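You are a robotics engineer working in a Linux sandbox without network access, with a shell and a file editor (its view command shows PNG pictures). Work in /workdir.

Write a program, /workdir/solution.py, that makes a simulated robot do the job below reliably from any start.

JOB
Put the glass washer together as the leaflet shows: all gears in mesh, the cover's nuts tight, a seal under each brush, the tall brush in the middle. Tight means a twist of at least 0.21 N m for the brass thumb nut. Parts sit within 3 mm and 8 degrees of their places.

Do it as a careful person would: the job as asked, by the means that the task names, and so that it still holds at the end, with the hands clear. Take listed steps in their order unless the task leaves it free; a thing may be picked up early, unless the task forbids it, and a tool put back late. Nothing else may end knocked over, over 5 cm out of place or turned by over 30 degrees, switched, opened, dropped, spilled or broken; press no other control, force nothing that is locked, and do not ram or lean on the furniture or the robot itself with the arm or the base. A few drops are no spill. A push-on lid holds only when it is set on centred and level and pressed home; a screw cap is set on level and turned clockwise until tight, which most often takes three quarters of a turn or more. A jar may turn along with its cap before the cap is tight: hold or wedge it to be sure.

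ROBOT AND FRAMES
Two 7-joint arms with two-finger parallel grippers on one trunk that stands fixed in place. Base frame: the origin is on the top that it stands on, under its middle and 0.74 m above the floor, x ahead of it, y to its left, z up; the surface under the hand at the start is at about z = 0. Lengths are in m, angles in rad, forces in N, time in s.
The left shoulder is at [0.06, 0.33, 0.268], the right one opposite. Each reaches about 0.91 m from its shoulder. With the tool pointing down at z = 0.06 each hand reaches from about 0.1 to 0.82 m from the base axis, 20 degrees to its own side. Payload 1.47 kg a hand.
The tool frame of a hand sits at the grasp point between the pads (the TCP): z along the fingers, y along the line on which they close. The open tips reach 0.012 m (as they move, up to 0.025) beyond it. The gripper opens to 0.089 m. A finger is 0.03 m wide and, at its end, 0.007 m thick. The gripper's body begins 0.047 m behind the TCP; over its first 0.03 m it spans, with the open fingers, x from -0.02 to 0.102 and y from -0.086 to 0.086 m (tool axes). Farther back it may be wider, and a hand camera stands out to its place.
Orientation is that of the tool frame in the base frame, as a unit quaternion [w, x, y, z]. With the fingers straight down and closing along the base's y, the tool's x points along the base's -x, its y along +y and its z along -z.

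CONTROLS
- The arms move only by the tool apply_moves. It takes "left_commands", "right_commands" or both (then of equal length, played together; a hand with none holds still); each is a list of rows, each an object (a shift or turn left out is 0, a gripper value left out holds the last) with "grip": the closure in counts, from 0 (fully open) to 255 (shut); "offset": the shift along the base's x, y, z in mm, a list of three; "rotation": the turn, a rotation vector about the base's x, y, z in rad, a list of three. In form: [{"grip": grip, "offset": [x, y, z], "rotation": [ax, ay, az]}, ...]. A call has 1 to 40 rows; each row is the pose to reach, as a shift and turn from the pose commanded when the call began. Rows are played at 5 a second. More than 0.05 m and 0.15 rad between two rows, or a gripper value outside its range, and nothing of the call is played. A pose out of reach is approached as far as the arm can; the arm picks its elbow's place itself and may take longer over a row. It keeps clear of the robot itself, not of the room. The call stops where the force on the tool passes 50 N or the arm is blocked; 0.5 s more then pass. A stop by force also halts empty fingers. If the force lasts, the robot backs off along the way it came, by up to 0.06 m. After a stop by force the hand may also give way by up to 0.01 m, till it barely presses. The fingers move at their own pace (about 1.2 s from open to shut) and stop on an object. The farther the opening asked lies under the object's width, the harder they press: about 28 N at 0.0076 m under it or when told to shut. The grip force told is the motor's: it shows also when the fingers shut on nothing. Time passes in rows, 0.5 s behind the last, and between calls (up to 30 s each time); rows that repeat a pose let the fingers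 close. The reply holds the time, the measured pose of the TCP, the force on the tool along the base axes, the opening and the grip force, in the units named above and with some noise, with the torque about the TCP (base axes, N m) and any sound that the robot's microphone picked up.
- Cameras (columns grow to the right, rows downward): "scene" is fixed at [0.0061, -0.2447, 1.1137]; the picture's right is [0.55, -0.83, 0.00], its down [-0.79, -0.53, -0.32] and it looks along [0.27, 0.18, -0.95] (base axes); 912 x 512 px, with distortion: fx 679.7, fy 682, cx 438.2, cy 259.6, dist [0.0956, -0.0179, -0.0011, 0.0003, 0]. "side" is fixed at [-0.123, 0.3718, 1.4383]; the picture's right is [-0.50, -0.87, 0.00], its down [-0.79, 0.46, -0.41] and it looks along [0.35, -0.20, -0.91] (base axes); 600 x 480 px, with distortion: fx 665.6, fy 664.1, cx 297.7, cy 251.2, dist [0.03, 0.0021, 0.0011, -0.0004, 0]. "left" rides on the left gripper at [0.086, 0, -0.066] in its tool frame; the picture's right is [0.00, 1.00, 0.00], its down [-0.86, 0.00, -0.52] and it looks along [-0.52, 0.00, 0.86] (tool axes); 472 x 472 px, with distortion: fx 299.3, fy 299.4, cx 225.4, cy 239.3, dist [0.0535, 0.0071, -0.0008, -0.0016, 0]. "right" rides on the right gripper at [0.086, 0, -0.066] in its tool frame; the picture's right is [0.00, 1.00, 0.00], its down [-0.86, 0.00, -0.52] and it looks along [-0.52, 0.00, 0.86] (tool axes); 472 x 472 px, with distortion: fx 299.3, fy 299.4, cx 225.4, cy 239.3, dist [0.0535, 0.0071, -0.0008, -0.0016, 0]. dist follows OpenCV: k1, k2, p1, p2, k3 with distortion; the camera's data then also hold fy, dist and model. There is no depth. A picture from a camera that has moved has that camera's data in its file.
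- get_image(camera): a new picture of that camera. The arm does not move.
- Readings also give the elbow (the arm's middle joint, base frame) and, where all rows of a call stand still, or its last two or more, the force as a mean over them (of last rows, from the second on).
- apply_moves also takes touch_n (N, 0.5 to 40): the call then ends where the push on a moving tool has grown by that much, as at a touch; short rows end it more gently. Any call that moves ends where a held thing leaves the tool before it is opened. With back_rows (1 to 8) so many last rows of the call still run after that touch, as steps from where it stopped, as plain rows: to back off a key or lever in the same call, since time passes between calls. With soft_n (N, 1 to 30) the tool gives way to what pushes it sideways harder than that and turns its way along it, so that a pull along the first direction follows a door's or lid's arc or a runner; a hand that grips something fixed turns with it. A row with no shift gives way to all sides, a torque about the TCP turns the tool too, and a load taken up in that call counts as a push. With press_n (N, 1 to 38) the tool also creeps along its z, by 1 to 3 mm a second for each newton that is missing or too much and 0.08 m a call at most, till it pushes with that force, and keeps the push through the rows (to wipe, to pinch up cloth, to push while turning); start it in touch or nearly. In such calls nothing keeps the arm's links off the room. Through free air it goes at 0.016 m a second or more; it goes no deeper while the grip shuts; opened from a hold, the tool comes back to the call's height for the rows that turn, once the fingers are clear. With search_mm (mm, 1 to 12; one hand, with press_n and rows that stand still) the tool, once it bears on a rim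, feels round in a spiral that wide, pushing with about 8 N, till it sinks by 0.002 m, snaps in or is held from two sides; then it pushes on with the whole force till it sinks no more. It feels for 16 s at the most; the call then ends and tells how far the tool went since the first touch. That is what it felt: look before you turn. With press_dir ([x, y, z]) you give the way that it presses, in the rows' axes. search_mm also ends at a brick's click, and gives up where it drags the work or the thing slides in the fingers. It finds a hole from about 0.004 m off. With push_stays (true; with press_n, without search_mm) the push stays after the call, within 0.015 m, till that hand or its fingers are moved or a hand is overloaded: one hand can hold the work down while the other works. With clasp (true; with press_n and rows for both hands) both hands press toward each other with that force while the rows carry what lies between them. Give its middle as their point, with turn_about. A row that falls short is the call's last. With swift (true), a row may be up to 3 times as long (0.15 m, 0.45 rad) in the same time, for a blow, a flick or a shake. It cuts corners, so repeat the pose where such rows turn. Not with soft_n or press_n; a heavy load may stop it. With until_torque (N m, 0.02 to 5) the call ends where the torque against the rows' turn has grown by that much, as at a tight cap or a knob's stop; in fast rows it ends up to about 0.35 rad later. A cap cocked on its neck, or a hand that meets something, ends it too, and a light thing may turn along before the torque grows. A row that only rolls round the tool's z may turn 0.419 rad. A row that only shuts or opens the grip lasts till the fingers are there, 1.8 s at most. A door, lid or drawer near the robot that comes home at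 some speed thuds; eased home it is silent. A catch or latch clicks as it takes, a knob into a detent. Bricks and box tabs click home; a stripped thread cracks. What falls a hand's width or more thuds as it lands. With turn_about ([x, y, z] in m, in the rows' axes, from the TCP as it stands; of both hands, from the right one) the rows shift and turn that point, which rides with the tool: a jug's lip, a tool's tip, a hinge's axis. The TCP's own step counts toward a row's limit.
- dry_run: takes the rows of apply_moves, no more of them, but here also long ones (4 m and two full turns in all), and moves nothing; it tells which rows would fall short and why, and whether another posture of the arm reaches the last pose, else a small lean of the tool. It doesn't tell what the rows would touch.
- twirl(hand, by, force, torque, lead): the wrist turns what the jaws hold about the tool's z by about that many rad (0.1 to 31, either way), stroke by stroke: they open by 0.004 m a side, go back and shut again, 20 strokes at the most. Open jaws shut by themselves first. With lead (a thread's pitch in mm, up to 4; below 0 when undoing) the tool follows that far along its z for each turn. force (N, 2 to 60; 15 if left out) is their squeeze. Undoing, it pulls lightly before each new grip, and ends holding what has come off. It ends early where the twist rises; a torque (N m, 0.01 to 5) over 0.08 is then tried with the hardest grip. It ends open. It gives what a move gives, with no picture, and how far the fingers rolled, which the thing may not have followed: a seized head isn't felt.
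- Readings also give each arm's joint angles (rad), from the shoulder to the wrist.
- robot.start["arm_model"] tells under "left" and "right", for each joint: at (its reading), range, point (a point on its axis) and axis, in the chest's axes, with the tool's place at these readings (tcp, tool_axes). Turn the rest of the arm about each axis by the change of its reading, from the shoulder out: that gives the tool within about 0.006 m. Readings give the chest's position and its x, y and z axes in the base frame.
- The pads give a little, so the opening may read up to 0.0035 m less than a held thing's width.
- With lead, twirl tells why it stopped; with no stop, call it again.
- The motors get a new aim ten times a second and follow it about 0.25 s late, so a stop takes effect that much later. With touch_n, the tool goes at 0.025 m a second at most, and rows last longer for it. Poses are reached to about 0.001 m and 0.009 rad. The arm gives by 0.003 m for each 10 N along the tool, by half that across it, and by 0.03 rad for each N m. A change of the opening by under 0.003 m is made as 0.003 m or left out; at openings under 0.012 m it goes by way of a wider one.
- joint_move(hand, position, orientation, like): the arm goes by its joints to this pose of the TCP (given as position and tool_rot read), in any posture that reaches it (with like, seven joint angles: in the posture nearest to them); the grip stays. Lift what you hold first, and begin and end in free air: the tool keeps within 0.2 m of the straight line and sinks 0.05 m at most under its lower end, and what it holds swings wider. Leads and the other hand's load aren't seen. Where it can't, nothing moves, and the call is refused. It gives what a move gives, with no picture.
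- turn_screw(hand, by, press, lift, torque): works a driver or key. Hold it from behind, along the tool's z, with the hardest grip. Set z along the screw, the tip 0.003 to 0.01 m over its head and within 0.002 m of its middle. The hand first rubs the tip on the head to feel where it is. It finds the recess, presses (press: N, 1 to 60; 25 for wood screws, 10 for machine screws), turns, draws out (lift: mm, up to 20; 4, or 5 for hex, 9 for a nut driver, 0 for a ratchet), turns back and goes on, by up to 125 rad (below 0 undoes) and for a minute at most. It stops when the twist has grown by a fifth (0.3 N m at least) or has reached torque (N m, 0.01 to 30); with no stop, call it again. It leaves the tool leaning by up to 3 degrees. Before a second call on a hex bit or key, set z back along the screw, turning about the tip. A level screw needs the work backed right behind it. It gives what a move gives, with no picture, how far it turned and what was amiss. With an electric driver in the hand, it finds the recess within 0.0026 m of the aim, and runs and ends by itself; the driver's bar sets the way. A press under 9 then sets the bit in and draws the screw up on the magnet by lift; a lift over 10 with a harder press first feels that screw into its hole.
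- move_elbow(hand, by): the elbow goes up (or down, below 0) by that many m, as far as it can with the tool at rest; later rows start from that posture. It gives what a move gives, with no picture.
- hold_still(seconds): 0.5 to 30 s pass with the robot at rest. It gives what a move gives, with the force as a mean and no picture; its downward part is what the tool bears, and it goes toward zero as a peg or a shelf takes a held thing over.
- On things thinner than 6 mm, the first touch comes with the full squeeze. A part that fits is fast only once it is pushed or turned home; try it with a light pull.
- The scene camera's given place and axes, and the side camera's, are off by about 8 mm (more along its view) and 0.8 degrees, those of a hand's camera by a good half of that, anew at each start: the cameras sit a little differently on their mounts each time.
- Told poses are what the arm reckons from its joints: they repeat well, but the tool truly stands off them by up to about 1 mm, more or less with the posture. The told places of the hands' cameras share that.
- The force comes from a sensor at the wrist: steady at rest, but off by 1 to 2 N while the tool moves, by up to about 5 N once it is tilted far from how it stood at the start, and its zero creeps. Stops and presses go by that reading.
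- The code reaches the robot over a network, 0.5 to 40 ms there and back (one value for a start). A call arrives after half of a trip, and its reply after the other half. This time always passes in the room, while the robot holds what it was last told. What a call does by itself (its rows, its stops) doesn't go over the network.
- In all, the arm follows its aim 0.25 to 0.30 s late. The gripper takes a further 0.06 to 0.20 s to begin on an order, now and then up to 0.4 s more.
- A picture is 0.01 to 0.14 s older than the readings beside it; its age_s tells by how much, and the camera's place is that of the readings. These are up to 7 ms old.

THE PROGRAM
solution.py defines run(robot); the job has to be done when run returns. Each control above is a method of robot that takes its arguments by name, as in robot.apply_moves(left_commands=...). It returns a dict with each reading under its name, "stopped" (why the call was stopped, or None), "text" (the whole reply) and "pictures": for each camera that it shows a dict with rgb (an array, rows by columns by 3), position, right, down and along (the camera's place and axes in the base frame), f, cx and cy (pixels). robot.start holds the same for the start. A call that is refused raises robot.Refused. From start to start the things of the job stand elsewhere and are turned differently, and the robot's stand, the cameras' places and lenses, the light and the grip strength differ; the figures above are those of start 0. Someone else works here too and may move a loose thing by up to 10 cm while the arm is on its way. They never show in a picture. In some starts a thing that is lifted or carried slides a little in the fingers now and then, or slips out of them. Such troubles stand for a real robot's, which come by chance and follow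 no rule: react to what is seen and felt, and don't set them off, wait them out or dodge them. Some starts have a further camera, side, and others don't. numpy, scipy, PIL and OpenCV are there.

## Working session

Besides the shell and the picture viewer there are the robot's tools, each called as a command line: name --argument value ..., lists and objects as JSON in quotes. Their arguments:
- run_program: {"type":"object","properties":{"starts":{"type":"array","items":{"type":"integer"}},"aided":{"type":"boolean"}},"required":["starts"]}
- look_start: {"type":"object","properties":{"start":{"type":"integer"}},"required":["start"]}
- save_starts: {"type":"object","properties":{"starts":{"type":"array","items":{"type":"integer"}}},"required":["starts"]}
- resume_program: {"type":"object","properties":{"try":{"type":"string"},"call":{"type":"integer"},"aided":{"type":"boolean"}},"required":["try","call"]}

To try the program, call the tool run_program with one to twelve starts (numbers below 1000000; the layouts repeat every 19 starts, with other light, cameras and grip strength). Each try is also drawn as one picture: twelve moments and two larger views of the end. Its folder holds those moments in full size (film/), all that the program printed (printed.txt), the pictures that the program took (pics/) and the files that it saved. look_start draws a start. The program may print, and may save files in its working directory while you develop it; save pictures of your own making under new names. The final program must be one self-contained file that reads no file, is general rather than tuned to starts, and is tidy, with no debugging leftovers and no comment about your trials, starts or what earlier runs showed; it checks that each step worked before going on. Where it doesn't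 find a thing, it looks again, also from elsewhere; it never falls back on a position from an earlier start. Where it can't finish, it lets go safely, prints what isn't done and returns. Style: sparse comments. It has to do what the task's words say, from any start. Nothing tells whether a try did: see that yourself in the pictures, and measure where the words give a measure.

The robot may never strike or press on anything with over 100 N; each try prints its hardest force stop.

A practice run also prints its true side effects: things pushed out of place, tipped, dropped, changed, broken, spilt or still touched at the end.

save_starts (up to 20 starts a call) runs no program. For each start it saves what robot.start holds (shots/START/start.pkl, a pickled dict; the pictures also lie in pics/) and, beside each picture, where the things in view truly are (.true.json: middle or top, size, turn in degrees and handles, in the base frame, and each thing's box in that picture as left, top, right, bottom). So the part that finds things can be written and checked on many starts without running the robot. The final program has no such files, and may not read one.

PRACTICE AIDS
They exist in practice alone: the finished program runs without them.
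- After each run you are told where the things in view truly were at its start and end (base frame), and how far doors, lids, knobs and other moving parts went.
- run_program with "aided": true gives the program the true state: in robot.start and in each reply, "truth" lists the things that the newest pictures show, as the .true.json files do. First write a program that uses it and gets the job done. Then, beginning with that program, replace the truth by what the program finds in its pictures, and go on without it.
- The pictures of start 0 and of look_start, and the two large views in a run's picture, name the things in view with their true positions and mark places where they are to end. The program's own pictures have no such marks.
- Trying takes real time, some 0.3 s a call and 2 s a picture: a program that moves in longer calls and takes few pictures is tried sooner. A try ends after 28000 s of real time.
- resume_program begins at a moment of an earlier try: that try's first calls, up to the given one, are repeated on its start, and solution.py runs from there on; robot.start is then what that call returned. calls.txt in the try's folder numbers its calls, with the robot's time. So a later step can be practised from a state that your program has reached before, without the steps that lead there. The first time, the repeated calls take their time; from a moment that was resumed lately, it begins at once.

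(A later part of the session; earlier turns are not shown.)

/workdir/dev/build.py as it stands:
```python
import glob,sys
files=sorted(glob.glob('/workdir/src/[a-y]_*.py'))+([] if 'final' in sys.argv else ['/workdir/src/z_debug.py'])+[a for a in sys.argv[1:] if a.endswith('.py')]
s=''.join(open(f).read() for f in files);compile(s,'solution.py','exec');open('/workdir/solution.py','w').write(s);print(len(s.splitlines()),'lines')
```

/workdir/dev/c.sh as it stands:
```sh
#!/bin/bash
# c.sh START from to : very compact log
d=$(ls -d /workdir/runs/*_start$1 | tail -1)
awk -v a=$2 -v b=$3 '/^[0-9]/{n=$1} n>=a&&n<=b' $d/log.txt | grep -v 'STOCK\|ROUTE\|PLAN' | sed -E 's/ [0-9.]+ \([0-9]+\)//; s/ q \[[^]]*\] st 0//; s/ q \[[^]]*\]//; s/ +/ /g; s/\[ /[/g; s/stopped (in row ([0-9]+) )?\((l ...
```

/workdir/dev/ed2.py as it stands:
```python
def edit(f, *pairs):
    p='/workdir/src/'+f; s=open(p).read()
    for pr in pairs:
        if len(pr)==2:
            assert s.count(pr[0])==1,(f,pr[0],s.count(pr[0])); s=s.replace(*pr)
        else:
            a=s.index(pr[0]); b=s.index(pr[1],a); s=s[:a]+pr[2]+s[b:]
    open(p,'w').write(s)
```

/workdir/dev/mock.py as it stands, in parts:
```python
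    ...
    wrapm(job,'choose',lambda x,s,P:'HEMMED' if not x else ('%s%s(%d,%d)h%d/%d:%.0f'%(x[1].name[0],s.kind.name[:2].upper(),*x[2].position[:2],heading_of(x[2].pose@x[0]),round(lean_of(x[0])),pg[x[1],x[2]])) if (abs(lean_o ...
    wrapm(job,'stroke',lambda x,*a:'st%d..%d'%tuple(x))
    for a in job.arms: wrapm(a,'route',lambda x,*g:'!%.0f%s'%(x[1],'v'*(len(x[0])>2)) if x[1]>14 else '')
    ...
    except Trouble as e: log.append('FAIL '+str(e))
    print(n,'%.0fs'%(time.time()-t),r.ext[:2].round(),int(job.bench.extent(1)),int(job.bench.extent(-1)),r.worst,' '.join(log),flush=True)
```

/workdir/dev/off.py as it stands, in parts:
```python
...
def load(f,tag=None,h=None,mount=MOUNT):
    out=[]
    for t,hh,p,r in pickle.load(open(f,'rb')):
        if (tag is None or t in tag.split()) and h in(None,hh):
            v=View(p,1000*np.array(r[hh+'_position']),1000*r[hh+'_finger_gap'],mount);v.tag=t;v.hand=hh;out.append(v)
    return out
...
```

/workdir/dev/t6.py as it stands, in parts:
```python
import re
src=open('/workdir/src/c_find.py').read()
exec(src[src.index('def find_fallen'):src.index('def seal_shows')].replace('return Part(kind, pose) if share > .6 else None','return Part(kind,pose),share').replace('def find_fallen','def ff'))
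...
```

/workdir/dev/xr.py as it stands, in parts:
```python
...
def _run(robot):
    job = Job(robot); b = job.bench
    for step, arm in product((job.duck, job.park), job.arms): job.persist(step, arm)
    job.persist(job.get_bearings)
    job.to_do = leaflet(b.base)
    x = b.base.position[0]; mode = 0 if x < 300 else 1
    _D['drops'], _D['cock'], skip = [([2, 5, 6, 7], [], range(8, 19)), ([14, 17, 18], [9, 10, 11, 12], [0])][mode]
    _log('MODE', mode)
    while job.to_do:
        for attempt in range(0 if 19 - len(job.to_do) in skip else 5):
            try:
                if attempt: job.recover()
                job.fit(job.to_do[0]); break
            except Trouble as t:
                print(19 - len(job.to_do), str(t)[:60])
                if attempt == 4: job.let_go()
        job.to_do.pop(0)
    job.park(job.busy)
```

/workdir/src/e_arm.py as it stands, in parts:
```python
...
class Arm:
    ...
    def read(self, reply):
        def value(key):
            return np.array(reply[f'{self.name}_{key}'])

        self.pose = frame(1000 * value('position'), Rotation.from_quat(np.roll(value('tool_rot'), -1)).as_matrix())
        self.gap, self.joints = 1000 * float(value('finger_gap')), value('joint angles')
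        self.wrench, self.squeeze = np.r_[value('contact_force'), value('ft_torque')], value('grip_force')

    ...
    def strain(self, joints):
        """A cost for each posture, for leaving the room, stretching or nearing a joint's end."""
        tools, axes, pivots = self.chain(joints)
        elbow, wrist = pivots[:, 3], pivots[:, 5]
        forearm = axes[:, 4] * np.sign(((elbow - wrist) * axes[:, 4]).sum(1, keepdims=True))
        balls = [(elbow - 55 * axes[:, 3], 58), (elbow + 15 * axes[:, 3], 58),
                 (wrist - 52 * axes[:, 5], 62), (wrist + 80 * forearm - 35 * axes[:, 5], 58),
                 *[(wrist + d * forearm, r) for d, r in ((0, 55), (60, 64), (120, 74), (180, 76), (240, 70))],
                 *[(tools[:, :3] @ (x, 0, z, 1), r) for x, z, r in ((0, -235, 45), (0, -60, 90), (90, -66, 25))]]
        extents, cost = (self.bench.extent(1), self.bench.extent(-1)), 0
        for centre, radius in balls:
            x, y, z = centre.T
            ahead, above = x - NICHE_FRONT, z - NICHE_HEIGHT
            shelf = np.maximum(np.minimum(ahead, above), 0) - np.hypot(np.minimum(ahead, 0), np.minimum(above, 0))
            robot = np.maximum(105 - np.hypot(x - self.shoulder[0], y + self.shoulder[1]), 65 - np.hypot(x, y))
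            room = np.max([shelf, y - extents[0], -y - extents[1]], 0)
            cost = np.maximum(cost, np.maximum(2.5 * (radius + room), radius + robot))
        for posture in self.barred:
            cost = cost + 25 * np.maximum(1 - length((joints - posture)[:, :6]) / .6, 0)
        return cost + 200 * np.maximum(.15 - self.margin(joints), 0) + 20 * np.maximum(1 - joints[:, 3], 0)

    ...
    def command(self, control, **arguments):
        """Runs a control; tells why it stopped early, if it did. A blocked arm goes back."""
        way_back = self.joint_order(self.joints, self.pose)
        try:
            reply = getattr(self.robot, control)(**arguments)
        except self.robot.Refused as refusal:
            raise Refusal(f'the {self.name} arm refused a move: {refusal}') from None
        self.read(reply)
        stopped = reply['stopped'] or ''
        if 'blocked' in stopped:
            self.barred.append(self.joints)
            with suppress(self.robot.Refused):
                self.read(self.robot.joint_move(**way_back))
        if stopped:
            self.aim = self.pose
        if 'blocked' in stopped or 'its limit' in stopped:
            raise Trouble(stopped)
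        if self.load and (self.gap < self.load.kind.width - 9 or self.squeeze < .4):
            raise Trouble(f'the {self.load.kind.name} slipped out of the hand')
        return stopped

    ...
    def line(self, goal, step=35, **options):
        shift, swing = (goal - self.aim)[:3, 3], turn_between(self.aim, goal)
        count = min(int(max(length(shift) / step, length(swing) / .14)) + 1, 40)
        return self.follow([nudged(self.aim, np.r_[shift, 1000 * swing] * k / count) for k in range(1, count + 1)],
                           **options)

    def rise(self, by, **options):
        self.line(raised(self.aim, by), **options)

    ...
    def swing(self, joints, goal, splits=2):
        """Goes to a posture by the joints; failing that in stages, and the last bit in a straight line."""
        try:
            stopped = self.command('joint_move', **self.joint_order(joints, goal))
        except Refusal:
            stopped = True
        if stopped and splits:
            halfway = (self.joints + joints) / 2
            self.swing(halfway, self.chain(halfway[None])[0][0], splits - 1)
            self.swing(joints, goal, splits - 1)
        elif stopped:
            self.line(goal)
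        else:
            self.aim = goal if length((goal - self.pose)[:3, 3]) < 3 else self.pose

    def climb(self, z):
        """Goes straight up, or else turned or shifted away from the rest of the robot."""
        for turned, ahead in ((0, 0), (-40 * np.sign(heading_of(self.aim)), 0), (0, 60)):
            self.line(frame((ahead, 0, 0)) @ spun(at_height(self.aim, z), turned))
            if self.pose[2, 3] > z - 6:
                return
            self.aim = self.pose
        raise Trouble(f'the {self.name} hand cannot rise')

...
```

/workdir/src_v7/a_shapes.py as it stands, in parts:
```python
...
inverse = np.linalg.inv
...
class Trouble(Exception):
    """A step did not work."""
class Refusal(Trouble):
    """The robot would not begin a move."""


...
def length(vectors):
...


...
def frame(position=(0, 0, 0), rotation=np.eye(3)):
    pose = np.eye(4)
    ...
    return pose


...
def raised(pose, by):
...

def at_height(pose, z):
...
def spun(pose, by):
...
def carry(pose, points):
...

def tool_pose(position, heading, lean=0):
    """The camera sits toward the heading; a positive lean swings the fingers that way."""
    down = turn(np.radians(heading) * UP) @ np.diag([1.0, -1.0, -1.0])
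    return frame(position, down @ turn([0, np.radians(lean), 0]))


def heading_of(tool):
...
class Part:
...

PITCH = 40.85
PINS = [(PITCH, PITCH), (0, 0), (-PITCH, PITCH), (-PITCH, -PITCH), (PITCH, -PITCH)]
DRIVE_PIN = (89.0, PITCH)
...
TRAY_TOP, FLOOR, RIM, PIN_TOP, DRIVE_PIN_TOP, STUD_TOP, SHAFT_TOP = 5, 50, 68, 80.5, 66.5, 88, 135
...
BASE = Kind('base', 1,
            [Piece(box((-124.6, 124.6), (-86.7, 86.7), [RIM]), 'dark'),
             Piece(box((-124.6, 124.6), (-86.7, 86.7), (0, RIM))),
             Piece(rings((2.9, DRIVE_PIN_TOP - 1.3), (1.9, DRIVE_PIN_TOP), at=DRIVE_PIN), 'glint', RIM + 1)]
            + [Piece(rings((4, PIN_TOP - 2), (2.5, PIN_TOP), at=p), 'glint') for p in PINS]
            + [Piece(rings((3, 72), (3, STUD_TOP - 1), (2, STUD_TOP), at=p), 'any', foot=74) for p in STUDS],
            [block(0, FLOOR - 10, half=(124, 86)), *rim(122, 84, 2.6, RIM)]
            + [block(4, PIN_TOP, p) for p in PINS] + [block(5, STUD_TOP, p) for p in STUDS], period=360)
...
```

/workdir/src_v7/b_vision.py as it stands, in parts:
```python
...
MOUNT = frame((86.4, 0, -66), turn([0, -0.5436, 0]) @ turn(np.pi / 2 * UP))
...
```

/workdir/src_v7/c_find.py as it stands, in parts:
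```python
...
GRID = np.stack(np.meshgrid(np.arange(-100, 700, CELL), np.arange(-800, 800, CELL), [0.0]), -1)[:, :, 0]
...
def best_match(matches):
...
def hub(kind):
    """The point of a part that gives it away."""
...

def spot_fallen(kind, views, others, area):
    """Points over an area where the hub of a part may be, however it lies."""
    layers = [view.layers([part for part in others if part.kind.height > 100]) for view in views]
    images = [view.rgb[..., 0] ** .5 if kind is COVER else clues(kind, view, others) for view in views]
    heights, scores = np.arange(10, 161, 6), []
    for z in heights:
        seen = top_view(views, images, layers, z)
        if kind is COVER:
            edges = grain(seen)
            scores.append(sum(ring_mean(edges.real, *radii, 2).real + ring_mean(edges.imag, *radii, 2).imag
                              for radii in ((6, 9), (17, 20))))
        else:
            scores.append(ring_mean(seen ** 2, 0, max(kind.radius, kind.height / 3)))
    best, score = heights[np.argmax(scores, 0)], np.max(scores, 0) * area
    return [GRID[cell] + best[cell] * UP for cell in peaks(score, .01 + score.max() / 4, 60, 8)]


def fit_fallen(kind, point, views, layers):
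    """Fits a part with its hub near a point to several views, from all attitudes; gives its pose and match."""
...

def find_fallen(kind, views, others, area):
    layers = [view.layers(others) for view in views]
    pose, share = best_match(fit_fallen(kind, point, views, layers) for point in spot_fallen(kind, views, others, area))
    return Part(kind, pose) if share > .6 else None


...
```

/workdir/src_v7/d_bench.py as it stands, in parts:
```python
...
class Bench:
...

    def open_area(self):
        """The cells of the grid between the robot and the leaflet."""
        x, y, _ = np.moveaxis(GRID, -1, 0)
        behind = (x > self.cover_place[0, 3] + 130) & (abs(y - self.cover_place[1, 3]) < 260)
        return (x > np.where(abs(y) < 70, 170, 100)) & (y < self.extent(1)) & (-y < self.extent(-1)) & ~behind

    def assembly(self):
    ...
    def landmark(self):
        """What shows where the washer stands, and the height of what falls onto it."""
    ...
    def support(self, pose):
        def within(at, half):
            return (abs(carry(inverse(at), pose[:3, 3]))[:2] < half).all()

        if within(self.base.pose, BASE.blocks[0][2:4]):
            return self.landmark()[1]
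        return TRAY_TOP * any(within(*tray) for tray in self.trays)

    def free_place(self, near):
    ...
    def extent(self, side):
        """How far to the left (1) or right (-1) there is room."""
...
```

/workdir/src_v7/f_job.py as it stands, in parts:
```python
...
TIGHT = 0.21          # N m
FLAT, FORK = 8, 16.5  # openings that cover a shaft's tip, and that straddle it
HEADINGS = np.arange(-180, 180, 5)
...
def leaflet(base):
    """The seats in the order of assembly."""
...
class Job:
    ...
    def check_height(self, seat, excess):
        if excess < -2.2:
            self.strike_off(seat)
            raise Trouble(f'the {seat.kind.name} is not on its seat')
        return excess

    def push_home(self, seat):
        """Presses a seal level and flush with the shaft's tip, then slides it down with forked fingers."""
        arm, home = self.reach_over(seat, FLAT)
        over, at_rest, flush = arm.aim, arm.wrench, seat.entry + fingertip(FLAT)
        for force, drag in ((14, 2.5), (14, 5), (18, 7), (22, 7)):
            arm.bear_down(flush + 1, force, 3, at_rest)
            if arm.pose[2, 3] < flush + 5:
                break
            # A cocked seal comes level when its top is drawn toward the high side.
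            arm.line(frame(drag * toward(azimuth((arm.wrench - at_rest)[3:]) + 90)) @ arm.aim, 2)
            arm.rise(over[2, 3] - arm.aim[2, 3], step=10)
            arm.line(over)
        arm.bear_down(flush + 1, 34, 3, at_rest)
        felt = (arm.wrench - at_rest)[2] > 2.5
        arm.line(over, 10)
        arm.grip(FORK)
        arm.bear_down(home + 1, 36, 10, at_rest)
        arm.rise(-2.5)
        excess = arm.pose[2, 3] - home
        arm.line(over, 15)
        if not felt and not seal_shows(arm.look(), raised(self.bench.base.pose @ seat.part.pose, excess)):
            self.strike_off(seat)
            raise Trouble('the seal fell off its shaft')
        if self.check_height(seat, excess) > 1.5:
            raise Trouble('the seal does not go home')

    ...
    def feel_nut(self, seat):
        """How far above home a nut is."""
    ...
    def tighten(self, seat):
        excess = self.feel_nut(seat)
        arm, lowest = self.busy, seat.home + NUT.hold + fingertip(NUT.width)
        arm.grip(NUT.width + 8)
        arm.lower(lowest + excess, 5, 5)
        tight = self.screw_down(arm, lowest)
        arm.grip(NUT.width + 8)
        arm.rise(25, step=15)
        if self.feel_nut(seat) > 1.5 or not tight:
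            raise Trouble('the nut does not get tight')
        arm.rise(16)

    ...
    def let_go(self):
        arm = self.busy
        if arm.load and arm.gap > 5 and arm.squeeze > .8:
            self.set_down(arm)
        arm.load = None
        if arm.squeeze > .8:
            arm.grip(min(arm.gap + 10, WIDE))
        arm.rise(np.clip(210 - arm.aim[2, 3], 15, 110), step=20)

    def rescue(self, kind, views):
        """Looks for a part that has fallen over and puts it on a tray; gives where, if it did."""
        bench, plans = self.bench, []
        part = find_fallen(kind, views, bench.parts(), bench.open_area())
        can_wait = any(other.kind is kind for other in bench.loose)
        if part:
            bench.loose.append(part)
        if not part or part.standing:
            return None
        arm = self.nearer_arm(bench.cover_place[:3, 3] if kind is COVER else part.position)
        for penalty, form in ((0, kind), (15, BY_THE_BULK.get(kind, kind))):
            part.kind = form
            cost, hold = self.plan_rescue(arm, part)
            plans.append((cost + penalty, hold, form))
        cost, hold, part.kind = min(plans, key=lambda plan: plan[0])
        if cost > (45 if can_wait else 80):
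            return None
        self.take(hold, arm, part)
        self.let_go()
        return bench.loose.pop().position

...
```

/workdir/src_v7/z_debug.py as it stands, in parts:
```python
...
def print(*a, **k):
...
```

```bash
cd /workdir/dev; export OMP_NUM_THREADS=1 OPENBLAS_NUM_THREADS=1; python - <<'E'
from ed2 import *
edit('d_bench.py',('''    def open_area(self):
        """The cells of the grid between the robot and the leaflet."""
''','''    def landing_heights(self):
        """For the cells of the grid between the robot and the leaflet, the most that a fallen part can rest at."""
'''),
("""        return (x > np.where(abs(y) < 70, 170, 100)) & (y < self.extent(1)) & (-y < self.extent(-1)) & ~behind
""","""        inside = (x > np.where(abs(y) < 70, 170, 100)) & (y < self.extent(1)) & (-y < self.extent(-1))
        return np.select([behind | ~inside, within(GRID, self.base.pose, BASE_HALF)], [-np.inf, SHAFT_TOP], 20)
"""),
("""        def within(at, half):
            return (abs(carry(inverse(at), pose[:3, 3]))[:2] < half).all()

        if within(self.base.pose, BASE.blocks[0][2:4]):
            return self.landmark()[1]
        return TRAY_TOP * any(within(*tray) for tray in self.trays)
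""","""        if within(pose[:3, 3], self.base.pose, BASE_HALF):
            return self.landmark()[1]
        return TRAY_TOP * any(within(pose[:3, 3], *tray) for tray in self.trays)
"""))
edit('a_shapes.py',("""def tool_pose(position""",'''def within(points, pose, half):
    return (abs(carry(inverse(pose), points))[..., :2] < half).all(-1)


def tool_pose(position'''),
("PITCH = 40.85\n","BASE_HALF, PITCH = (124, 86), 40.85\n"),("half=(124, 86)","half=BASE_HALF"))
edit('c_find.py',('''def spot_fallen(kind, views, others, area):
    """Points over an area where the hub of a part may be, however it lies."""''','''def spot_fallen(kind, views, others, landings):
    """Points where the hub of a part may be, however it lies."""'''),
("""    best, score = heights[np.argmax(scores, 0)], np.max(scores, 0) * area
""","""    reach = length(Part(kind, frame(-hub(kind))).points).max()
    scores = scores * (heights[:, None, None] < landings + reach)
    best, score = heights[scores.argmax(0)], scores.max(0)
"""),
("""def find_fallen(kind, views, others, area):
    layers = [view.layers(others) for view in views]
    pose, share = best_match(fit_fallen(kind, point, views, layers) for point in spot_fallen(kind, views, others, area))
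""","""def find_fallen(kind, views, others, landings):
    layers, points = [view.layers(others) for view in views], spot_fallen(kind, views, others, landings)
    pose, share = best_match(fit_fallen(kind, point, views, layers) for point in points)
"""))
edit('f_job.py',("bench.open_area()","bench.landing_heights()"),("self.check_height(seat, excess) > 1.5","self.check_height(seat, excess) > SEATED"),
("self.feel_nut(seat) > 1.5","self.feel_nut(seat) > SEATED"),("if excess < -2.2:","if excess < -SEATED:"),
("FLAT, FORK = 8","SEATED = 2.4          # how far off its height a nut or seal may be felt\nFLAT, FORK = 8"))
edit('e_arm.py',("np.maximum(105 - np.hypot(x - self.shoulder[0]","np.maximum(135 - np.hypot(x - self.shoulder[0]"),
("""        if stopped:
            self.aim = self.pose
        if 'blocked' in stopped or 'its limit' in stopped:
            raise Trouble(stopped)
""","""        short = 'out of reach' in reply['text']
        if stopped or short:
            self.aim = self.pose
        if 'blocked' in stopped or 'its limit' in stopped:
            raise Trouble(stopped)
        if short:
            raise Refusal(f'the {self.name} arm fell short')
"""),
("""            self.line(frame((ahead, 0, 0)) @ spun(at_height(self.aim, z), turned))
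            if self.pose[2, 3] > z - 6:
                return
            self.aim = self.pose
""","""            with suppress(Refusal):
                self.line(frame((ahead, 0, 0)) @ spun(at_height(self.aim, z), turned))
            if self.pose[2, 3] > z - 6:
                return
"""))
edit('a_shapes.py',('"""The robot would not begin a move."""','"""The robot would not make a move, or not all of it."""'))
E
grep -h 'out of reach' ../runs/0{19,2}*/log.txt | sed -E 's/^[0-9]+ [0-9.]+ \([0-9]+\) //; s/gap.*out of reach, approached as far as the arm can//; s/ +/ /g; s/row [0-9, ]+\(//; s/row [0-9]+: //; s/ [a-z_\/]*\/([a-z_]+\/[a-z_]+) / \1 /' | grep -v '\[14[789]' | cut -c1-170 | head -40; grep -c . t4.py; grep -n open_area *.py | cut -c1-60; python -c "
import pickle;print(pickle.load(open('/workdir/shots/0/start.pkl','rb')).keys())"
```

```text
r [ 323.9 -196.6 124.9] h28.6/32.2 ': "the arm would meet the robot's body; short by 0.003 m and 0.07 rad)"}
r look_round/travel [ 134.1 -290.4 247.8] h25.1/0.0 ': "the arm would meet the robot's body; short by 0.008 m and 0.0 rad)"}
l take/travel [ 281.6 -331.7 101.3] h-138.1/54.8 ': 'the arm would meet the other arm; short by 0.007 m and 0.017 rad)'}
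l take/settle [ 281.9 -332.4 96.4] h-138.1/54.8 ': 'the arm would meet the other arm; short by 0.006 m and 0.0 rad)'}
l take/settle [ 282. -332.4 96.4] h-138.1/54.8 ': 'the arm would meet the other arm; short by 0.006 m and 0.0 rad)'}
l lift/rise [ 281.8 -332.7 94.5] h-138.1/54.8 ': 'the arm would meet the other arm; short by 0.012 m and 0.0 rad)'}
l set_down/travel [ 282. -332.7 95.3] h-138.1/54.8 ': 'the arm would meet the other arm; short by 0.006 m and 0.0 rad)'}
l set_down/travel [ 267.3 -265. 179.1] h172.8/4.8 ': 'the arm would meet the other arm; short by 0.011 m and 0.0 rad)'}
l set_down/travel [ 267.3 -265.2 179. ] h172.3/4.8 ': 'the arm would meet the other arm; short by 0.002 m and 0.14 rad)'}
r set_down/travel [346.8 211.9 201.3] h61.6/-8.9 ': 'the arm would meet the other arm; short by 0.014 m and 0.052 rad)', 'hardest press of base, trunk or arm so far': '97
r set_down/travel [437.8 265.9 208.5] h77.6/3.2 ': 'the arm is stretched; short by 0.007 m and 0.017 rad)', 'hardest press of base, trunk or arm so far': '974 N'}
r set_down/travel [439.6 269.8 209.1] h78.5/4.1 ': 'the arm is stretched; short by 0.015 m and 0.087 rad)', 'hardest press of base, trunk or arm so far': '974 N'}
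r set_down/travel [439.9 269.4 214.7] h78.5/4.4 ': 'the arm is stretched; short by 0.016 m and 0.0 rad)', 'hardest press of base, trunk or arm so far': '974 N'}
r set_down/travel [428.3 282.7 220.7] h84.2/6.6 ': 'the arm is stretched; short by 0.005 m and 0.035 rad)', 'hardest press of base, trunk or arm so far': '974 N'}
r set_down/travel [418.4 286.4 147.1] h84.6/7.0 ': 'the arm would meet the other arm; short by 0.011 m and 0.0 rad)', 'hardest press of base, trunk or arm so far': '974 N
r set_down/lower [418.2 286.3 146.6] h84.6/7.0 ': 'the arm would meet the other arm; short by 0.005 m and 0.0 rad)', 'hardest press of base, trunk or arm so far': '974 N'
r let_go/rise [421.6 287.9 193.8] h85.5/4.8 ': 'the arm is stretched; short by 0.008 m and 0.0 rad)', 'hardest press of base, trunk or arm so far': '974 N'}
r park/travel [422.2 289.2 195.3] h85.5/5.3 ': 'the arm is stretched; short by 0.026 m and 0.0 rad)', 'hardest press of base, trunk or arm so far': '974 N'}
l set_down/travel [ 256.1 -288.6 98.8] h-144.4/36.7 ': 'the arm would meet the other arm; short by 0.006 m and 0.087 rad)'}
l set_down/travel [ 255.9 -287.4 98.5] h-144.9/36.7 ': 'the arm would meet the other arm; short by 0.011 m and 0.105 rad)'}
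l let_go/rise [ 256.2 -287.6 98.8] h-144.9/36.6 ': 'the arm would meet the other arm; short by 0.005 m and 0.0 rad)'}
l set_down/travel [ 267.6 -269.6 149.4] h-151.2/31.2 ': 'the arm would meet the other arm; short by 0.005 m and 0.052 rad)'}
l set_down/travel [ 267.8 -269.6 149.4] h-151.1/31.2 ': 'the arm would meet the other arm; short by 0.034 m and 0.0 rad)'}
l set_down/lower [ 268.2 -269.6 148.1] h-151.1/31.2 ': 'the arm would meet the other arm; short by 0.005 m and 0.0 rad)'}
r park/travel [ 153.4 -323.2 264.7] h-6.9/-31.1 ': "the arm would meet the robot's body; short by 0.026 m and 0.0 rad)"}
r park/travel [ 153.5 -323.1 264.6] h-5.9/-31.1 ': "the arm would meet the robot's body; short by 0.004 m and 0.122 rad)"}
r let_go/rise [ 153.5 -323.1 264.6] h-5.9/-31.1 ': "the arm would meet the robot's body; short by 0.015 m and 0.0 rad)"}
r take/travel [ 153.5 -323.1 264.6] h-5.9/-31.1 ': "the arm would meet the robot's body; short by 0.025 m and 0.0 rad)"}
r take/travel [ 153.5 -323.1 264.6] h-5.9/-31.1 ': "the arm would meet the robot's body; short by 0.013 m and 0.14 rad)"}
r let_go/rise [ 153.5 -323.1 264.6] h-5.9/-31.1 ': "the arm would meet the robot's body; short by 0.015 m and 0.0 rad)"}
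r park/travel [ 153.5 -323.1 264.6] h-5.9/-31.1 ': "the arm would meet the robot's body; short by 0.01 m and 0.0 rad)"}
r park/travel [ 153.5 -323.1 264.6] h-5.9/-31.1 ': "the arm would meet the robot's body; short by 0.005 m and 0.14 rad)"}
r let_go/rise [ 153.5 -323.1 264.6] h-5.9/-31.1 ': "the arm would meet the robot's body; short by 0.015 m and 0.0 rad)"}
r park/travel [ 153.5 -323.1 264.6] h-5.9/-31.1 ': "the arm would meet the robot's body; short by 0.01 m and 0.0 rad)"}
r park/travel [ 153.5 -323.1 264.6] h-5.9/-31.1 ': "the arm would meet the robot's body; short by 0.005 m and 0.14 rad)"}
r let_go/rise [ 153.5 -323.1 264.6] h-5.9/-31.1 ': "the arm would meet the robot's body; short by 0.015 m and 0.0 rad)"}
r park/travel [ 153.5 -323.1 264.6] h-5.9/-31.1 ': "the arm would meet the robot's body; short by 0.01 m and 0.0 rad)"}
r park/travel [ 153.5 -323.1 264.6] h-5.9/-31.1 ': "the arm would meet the robot's body; short by 0.005 m and 0.14 rad)"}
r let_go/rise [ 153.5 -323.1 264.6] h-5.9/-31.1 ': "the arm would meet the robot's body; short by 0.015 m and 0.0 rad)"}
r park/travel [ 153.5 -323.1 264.6] h-5.9/-31.1 ': "the arm would meet the robot's body; short by 0.01 m and 0.0 rad)"}
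25
t3.py:11:    P=find_fallen(k,V,O,b.open_area())
dict_keys(['stopped', 'text', 'time', 'left_position', 'left_tool_rot', 'left_contact_force', 'left_ft_torque', 'left_finger_gap', 'left_grip_force', 'left_joint angles', 'left_elbow', 'right_position', 'right_tool_rot', 'right_contact_force', 'right_ft_torque', 'right_finger_gap', 'right_grip_force', 'right_joint angles', 'right_elbow', 'chest position', 'chest axes', 'pictures', 'arm_model'])
```

```bash
cd /workdir/dev; export OMP_NUM_THREADS=1 OPENBLAS_NUM_THREADS=1; python - <<'E'
from ed2 import *
edit('e_arm.py',("""            with suppress(Refusal):
                self.line(frame((ahead, 0, 0)) @ spun(at_height(self.aim, z), turned))
""","""            self.head_for(frame((ahead, 0, 0)) @ spun(at_height(self.aim, z), turned))
"""),
("""        elif stopped:
            self.line(goal)
""","""        elif stopped:
            self.head_for(goal)
"""),
("""    def rise(self""",'''    def head_for(self, goal, step=35):
        """Goes in a straight line, as far as the arm can."""
        with suppress(Refusal):
            self.line(goal, step)

    def rise(self'''),
("""        stopped = reply['stopped'] or ''
        if 'blocked' in stopped:
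            self.barred.append(self.joints)
""","""        stopped, short = reply['stopped'] or '', 'out of reach' in reply['text']
        if 'blocked' in stopped or short:
            self.barred.append(self.joints)
        if 'blocked' in stopped:
"""),("        short = 'out of reach' in reply['text']\n",""))
edit('f_job.py',("        arm.rise(np.clip(210 - arm.aim[2, 3], 15, 110), step=20)","        arm.head_for(raised(arm.aim, np.clip(210 - arm.aim[2, 3], 15, 110)), 20)"))
E
sed -i 's/open_area/landing_heights/' t3.py
(timeout 500 python mock.py 0 1 2 3 4 5 6 7 8 9 > /tmp/m1.txt 2>&1 &  timeout 500 python mock.py 10 11 12 13 14 15 16 17 18 > /tmp/m2.txt 2>&1; wait); cat /tmp/m1.txt /tmp/m2.txt | sed -E "s/array//g; s/ +/ /g; s/st130..-130//g; s/\([0-9]+, '.', '-'.*\]\)\)//" | cut -c1-260; cat t3.py; grep -A1 -E '^19[34] ' ../runs/027_start127/calls.txt | cut -c1-200 | head; grep -i refus ../runs/027_start*/calls.txt | cut -c1-100 | head
```

```text
0 21s [501. 555.] 663 610    rSE(388,-402)h53/15:19 !18v
1 21s [629. 561.] 649 603   rNU(469,-288)h-120/0:10  rSE(387,-158)h-179/0:15 rSE(408,-377)h60/15:18 !17v
2 23s [482. 567.] 622 603  st80..-130 rNU(477,-300)h-50/0:9  rSE(412,-387)h58/15:18 !16v
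3 25s [512. 494.] 746 503 (1, 'r', 'tall brush', ([ 416., -108., 373.]), ([ 0.3, -0.7, 0.2, 2.5, 0.4, 0.8, -0.4]))  rNU(522,-194)h-50/0:9  rSE(460,-281)h59/15:18 rTA(528,-266)h30/40:18 !15v
4 23s [486. 557.] 593 663 (1, 'r', 'cover', ([ 379., -108., 212.]), ([ 0.6, -0. , -0. , 2.1, -0. , 1.4, -0. ]))   rSE(336,-456)h54/15:19 !16v
5 21s [501. 602.] 530 702 (4, 'r', 'tall brush', ([ 418., -101., 380.]), ([ 0.5, -0.7, 0. , 2.5, 0.2, 0.7, -0.2]))  rNU(501,-381)h-120/0:10  rSE(416,-253)h-173/0:18 rSE(442,-471)h61/15:19 rTA(510,-452)h0/40:11
6 23s [545. 490.] 783 490  st70..-130 rNU(466,-169)h-125/0:13  rSE(397,-252)h55/15:22 !17 !17v
7 27s [482. 550.] 691 557  !14v !61v !14v  rNU(514,-257)h-50/0:10 st130..0 rSE(448,-343)h57/15:18 !16v
8 22s [483. 556.] 643 613    rSE(425,-395)h58/15:18 !18v
9 26s [661. 499.] 734 495 (9, 'r', 'tall brush', ([331., -84., 361.]), ([ 0.4, -0.7, 0.2, 2.4, 0.4, 1.1, -0.6]))  rNU(466,-204)h60/-15:20 st30..-130 rSE(397,-288)h60/15:20 !18v
10 23s [538. 551.] 686 551 (5, 'r', 'nut', ([147., 30., 189.]), ([ 1.3, -0.3, 0. , 2.5, 0. , 1. , 0.2])) rPI(279,-326)h-23/0:18 st90..-130  rSE(348,-344)h58/15:25 !21v
11 22s [483. 524.] 690 599   rNU(464,-305)h-125/0:9  rSE(392,-169)h-178/0:11 rSE(397,-389)h56/15:19 !16v
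12 23s [512. 504.] 731 505 (9, 'r', 'tall brush', ([ 339., -124., 355.]), ([ 0.3, -0.8, 0.2, 2.4, 0.4, 1.1, -0.7]))   rSE(382,-298)h59/15:23 !19v
13 24s [576. 509.] 751 507 (16, 'l', 'short brush', ([240., 463., 294.]), ([-1.2, -1. , 0.3, 2.5, 0.3, 1.6, 0.1])) rPI(272,-279)h-20/0:16 st10..-130 rNU(408,-207)h-50/0:10  rSE(342,-293)h57/15:28 !24v !21v !21v
14 22s [542. 482.] 793 490 (0, '')  rNU(419,-168)h-55/0:11  rSE(350,-31)h-60/15:19 rSE(349,-251)h54/15:29 !25
15 24s [528. 594.] 640 601  rPI(290,-371)h71/0:17  rNU(425,-296)h65/-15:23 !23v st70..-130 rSE(360,-383)h63/15:20 !15v
16 22s [497. 548.] 534 706   rNU(469,-418)h-55/0:10  rSE(399,-501)h54/15:18 !18v
17 22s [482. 562.] 638 606   rNU(469,-318)h-55/0:10  rSE(399,-401)h54/15:19 !15v
18 23s [482. 502.] 790 503 (3, 'r', 'short brush', ([ 450., -165., 243.]), ([ 0.5, -0.1, -0. , 2.1, -0.3, 1.2, -0.6]))  rNU(492,-205)h-125/0:10  rSE(426,-290)h57/15:19 rTA(495,-277)h30/40:10
class R: pass
def case25(s,n,k):
    V=views(f'/workdir/runs/025_start{s}',tag='survey');ns=sorted(m for m in V if m<=n+1)[-18:]
    return KINDS[k],[V[m] for m in ns],V[ns[-1]].parts,[]
for i in eval(sys.argv[1]):
    if isinstance(i,tuple): k,V,O,T=case25(*i);s=i[0]
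    else: k,V,O,T=case(i);s=C[i][1] if i<25 else (84,114)[i-25]
    t=time.time()
    r=R();r.start=pickle.load(open(f'/workdir/shots/{s%19}/start.pkl','rb'));job=Job(r);b=job.bench
    b.base=O[0];b.fitted=V[-1].fitted;b.loose=O[1+len(b.fitted):];b.trays=V[-1].trays;b.mark_leaflet([p for p in truth(s) if p.kind is COVER][0])
    P=find_fallen(k,V,O,b.landing_heights())
    if not P: print(i,k.name,'none');continue
    b.loose.append(P);a=job.nearer_arm(b.cover_place[:3,3] if k is COVER else P.position)
    c,h=job.plan_rescue(a,P)
    a.gap=34;a.joints=a.postures(tool_pose((390,a.side*330,230),0)[None])[0][0];a.pose=a.chain(a.joints[None])[0][0]
    print(i,k.name,'%.0fs'%(time.time()-t),'(%d,%d,%d)t%d az%d'%(*carry(P.pose,(0,0,k.height/2)),tilt_of(P.pose),azimuth(P.pose[:,2])),h is not None and 'cost %.0f rel%.0f lean%.0f route %.0f'%(c,lean_of(h),lean_of(P.pose@h),a.route(raised(P.pose@h,k.height-k.hold+30),k.height-k.hold+30)[1]),flush=True)
193 313.4 s joint_move
194 314.8 s joint_move
195 316.7 s apply_moves
```

```bash
cd /workdir/dev; export OMP_NUM_THREADS=1 OPENBLAS_NUM_THREADS=1; python - <<'E'
from ed2 import *
edit('e_arm.py',("np.maximum(135 - np.hypot","np.maximum(105 - np.hypot"),("(90, -66, 25)","(90, -66, 55)"))
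s=open('mock.py').read()
s=s.replace("lambda x,*a:'st%d..%d'%tuple(x))","lambda x,a,l:'' if x==[130,-130] and abs(a.joints[2])<.3 else 'st%d..%d'%tuple(x)+'%s(%d,%d)h%d,q%.1f'%(a.name[0],*a.pose[:2,3],heading_of(a.pose),a.joints[2]))")
s=s.replace("    print(n,'%.0fs'%(time.time()-t),r.ext[:2].round(),int(job.bench.extent(1)),int(job.bench.extent(-1)),r.worst,","    print(n,r.worst[:3] if r.worst[0]>3 and r.worst[2]!='-' else '',")
open('mock.py','w').write(s)
open('mockall.sh','w').write('''#!/bin/bash
cd /workdir/dev; export OMP_NUM_THREADS=1 OPENBLAS_NUM_THREADS=1
(timeout 560 python mock.py 0 1 2 3 4 5 6 7 8 9 > /tmp/m1.txt 2>&1 &  timeout 560 python mock.py 10 11 12 13 14 15 16 17 18 > /tmp/m2.txt 2>&1; wait); cat /tmp/m1.txt /tmp/m2.txt | cut -c1-260
''')
E
chmod +x mockall.sh; ./mockall.sh
```

```text
0  st80..-130r(177,66)h88,q-0.0 rSE(388,-402)h53/15:19 !18v
1  rNU(469,-288)h-120/0:10 rSE(387,-158)h-179/0:15 rSE(408,-377)h60/15:18 !17v
2  st50..-130r(170,6)h85,q0.0 rNU(477,-300)h-50/0:9 rSE(412,-387)h58/15:18 !16v
3  rNU(522,-194)h-50/0:9 rSE(460,-281)h59/15:18 rTA(528,-266)h30/40:18 !15v
4  !24v st100..-130r(205,0)h67,q0.0 rSE(336,-456)h54/15:19 !16v
5  !24v st70..-130r(180,-95)h70,q-0.0 rNU(501,-381)h-120/0:10 rSE(416,-253)h-173/0:18 rSE(442,-471)h61/15:19 rTA(510,-452)h0/40:11
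6  st70..-130r(288,252)h66,q-0.0 rNU(466,-169)h-125/0:13 rSE(397,-252)h55/15:22 !17 !17v
7  !14v !61v !14v rNU(514,-257)h-50/0:10 st130..0r(491,50)h49,q-0.6 rSE(448,-343)h57/15:18 !16v
8  st120..-130r(193,62)h64,q0.0 rSE(425,-395)h58/15:18 !18v
9 (9, 'r', 'tall brush') rNU(466,-204)h-125/0:12 st20..-130r(171,158)h52,q0.4 rSE(397,-288)h60/15:20 !18v
10 (5, 'r', 'nut') rPI(279,-326)h-23/0:18 st70..-130r(146,30)h65,q-0.0 rSE(348,-344)h58/15:25 !21v
11  rNU(464,-305)h-125/0:9 rSE(392,-169)h-178/0:11 rSE(397,-389)h56/15:19 !16v
12 (9, 'r', 'tall brush') rSE(382,-298)h59/15:23 !19v
13 (16, 'l', 'short brush') rPI(272,-279)h-20/0:16 st10..-130r(148,100)h93,q1.2 rNU(408,-207)h-50/0:10 rSE(342,-293)h57/15:28 !24v !21v !21v
14  rNU(419,-168)h-55/0:11 rSE(350,-31)h-60/15:19 rSE(349,-251)h54/15:29 !25
15  rPI(290,-371)h71/0:17 rNU(425,-296)h65/-15:23 !23v st50..-130r(130,11)h80,q0.0 rSE(360,-383)h63/15:20 !15v
16  rNU(469,-418)h-55/0:10 rSE(399,-501)h54/15:18 !18v
17  rNU(469,-318)h-55/0:10 st100..-130r(190,54)h69,q0.0 rSE(399,-401)h54/15:19 !15v
18  rNU(492,-205)h-125/0:10 rSE(426,-290)h57/15:19 rTA(495,-277)h30/40:10
```

```bash
cd /workdir/dev; export OMP_NUM_THREADS=1 OPENBLAS_NUM_THREADS=1; python - <<'E'
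from ed2 import *
edit('e_arm.py',("(90, -66, 55)","(90, -66, 25)"),
("""        for posture in self.barred:
""","""        cameras = tools[:, :2] @ MOUNT[:, 3]
        cost = cost + np.maximum(185 - length(cameras - self.shoulder[:2] * (1, -1)), 0) / 2
        for posture in self.barred:
"""))
E
./mockall.sh
```

```text
0  rSE(388,-402)h53/15:19 !18v
1  rNU(469,-288)h-120/0:10 rSE(387,-158)h-179/0:15 rSE(408,-377)h60/15:18 !17v
2  st80..-130r(170,6)h85,q0.0 rNU(477,-300)h-50/0:9 rSE(412,-387)h58/15:18 !16v
3  rNU(522,-194)h-50/0:9 rSE(460,-281)h59/15:18 rTA(528,-266)h30/40:18 !15v
4  rSE(336,-456)h54/15:19 !16v
5 (4, 'r', 'tall brush') rNU(501,-381)h-120/0:10 rSE(416,-253)h-173/0:18 rSE(442,-471)h61/15:19 rTA(510,-452)h0/40:11
6  st50..-130r(288,252)h66,q-0.0 rNU(466,-169)h-125/0:13 rSE(397,-252)h55/15:22 !17 !17v
7  !14v !61v !14v rNU(514,-257)h-50/0:10 st130..0r(491,50)h49,q-0.6 rSE(448,-343)h57/15:18 !16v
8  rSE(425,-395)h58/15:18 !18v
9 (9, 'r', 'tall brush') rNU(466,-204)h-125/0:12 st10..-130r(171,158)h52,q0.4 rSE(397,-288)h60/15:20 !18v
10 (5, 'r', 'nut') rPI(279,-326)h-23/0:18 st90..-130r(146,30)h65,q-0.0 rSE(348,-344)h58/15:25 !21v
11  rNU(464,-305)h-125/0:9 rSE(392,-169)h-178/0:11 rSE(397,-389)h56/15:19 !16v
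12 (9, 'r', 'tall brush') st10..-130r(209,132)h84,q0.0 rSE(382,-298)h59/15:23 !19v
13 (16, 'l', 'short brush') rPI(272,-279)h-20/0:16 st10..-130r(148,100)h63,q1.2 rNU(408,-207)h-50/0:10 rSE(342,-293)h57/15:28 !24v !21v !21v
14  st60..-130r(294,249)h64,q0.0 rNU(419,-168)h-55/0:11 rSE(350,-31)h-60/15:19 rSE(349,-251)h54/15:29 !25
15  rPI(290,-371)h71/0:17 rNU(425,-296)h65/-15:23 !23v st70..-130r(130,11)h80,q0.0 rSE(360,-383)h63/15:20 !15v
16  rNU(469,-418)h-55/0:10 rSE(399,-501)h54/15:18 !18v
17  rNU(469,-318)h-55/0:10 rSE(399,-401)h54/15:19 !15v
18  rNU(492,-205)h-125/0:10 rSE(426,-290)h57/15:19 rTA(495,-277)h30/40:10
```

```bash
cd /workdir; rm -rf src_v8; cp -r src src_v8; sed -i 's/(\[14, 17, 18\], \[9, 10, 11, 12\], \[0\])/([13, 14, 16, 17, 18], [], [0, 7, 8])/; s/(\[2, 5, 6, 7\], \[\], range(8, 19))/([0, 1, 3, 5, 8], [], [7, *range(9, 19)])/' dev/xr.py; python dev/build.py dev/xr.py
```

```text
1777 lines
```

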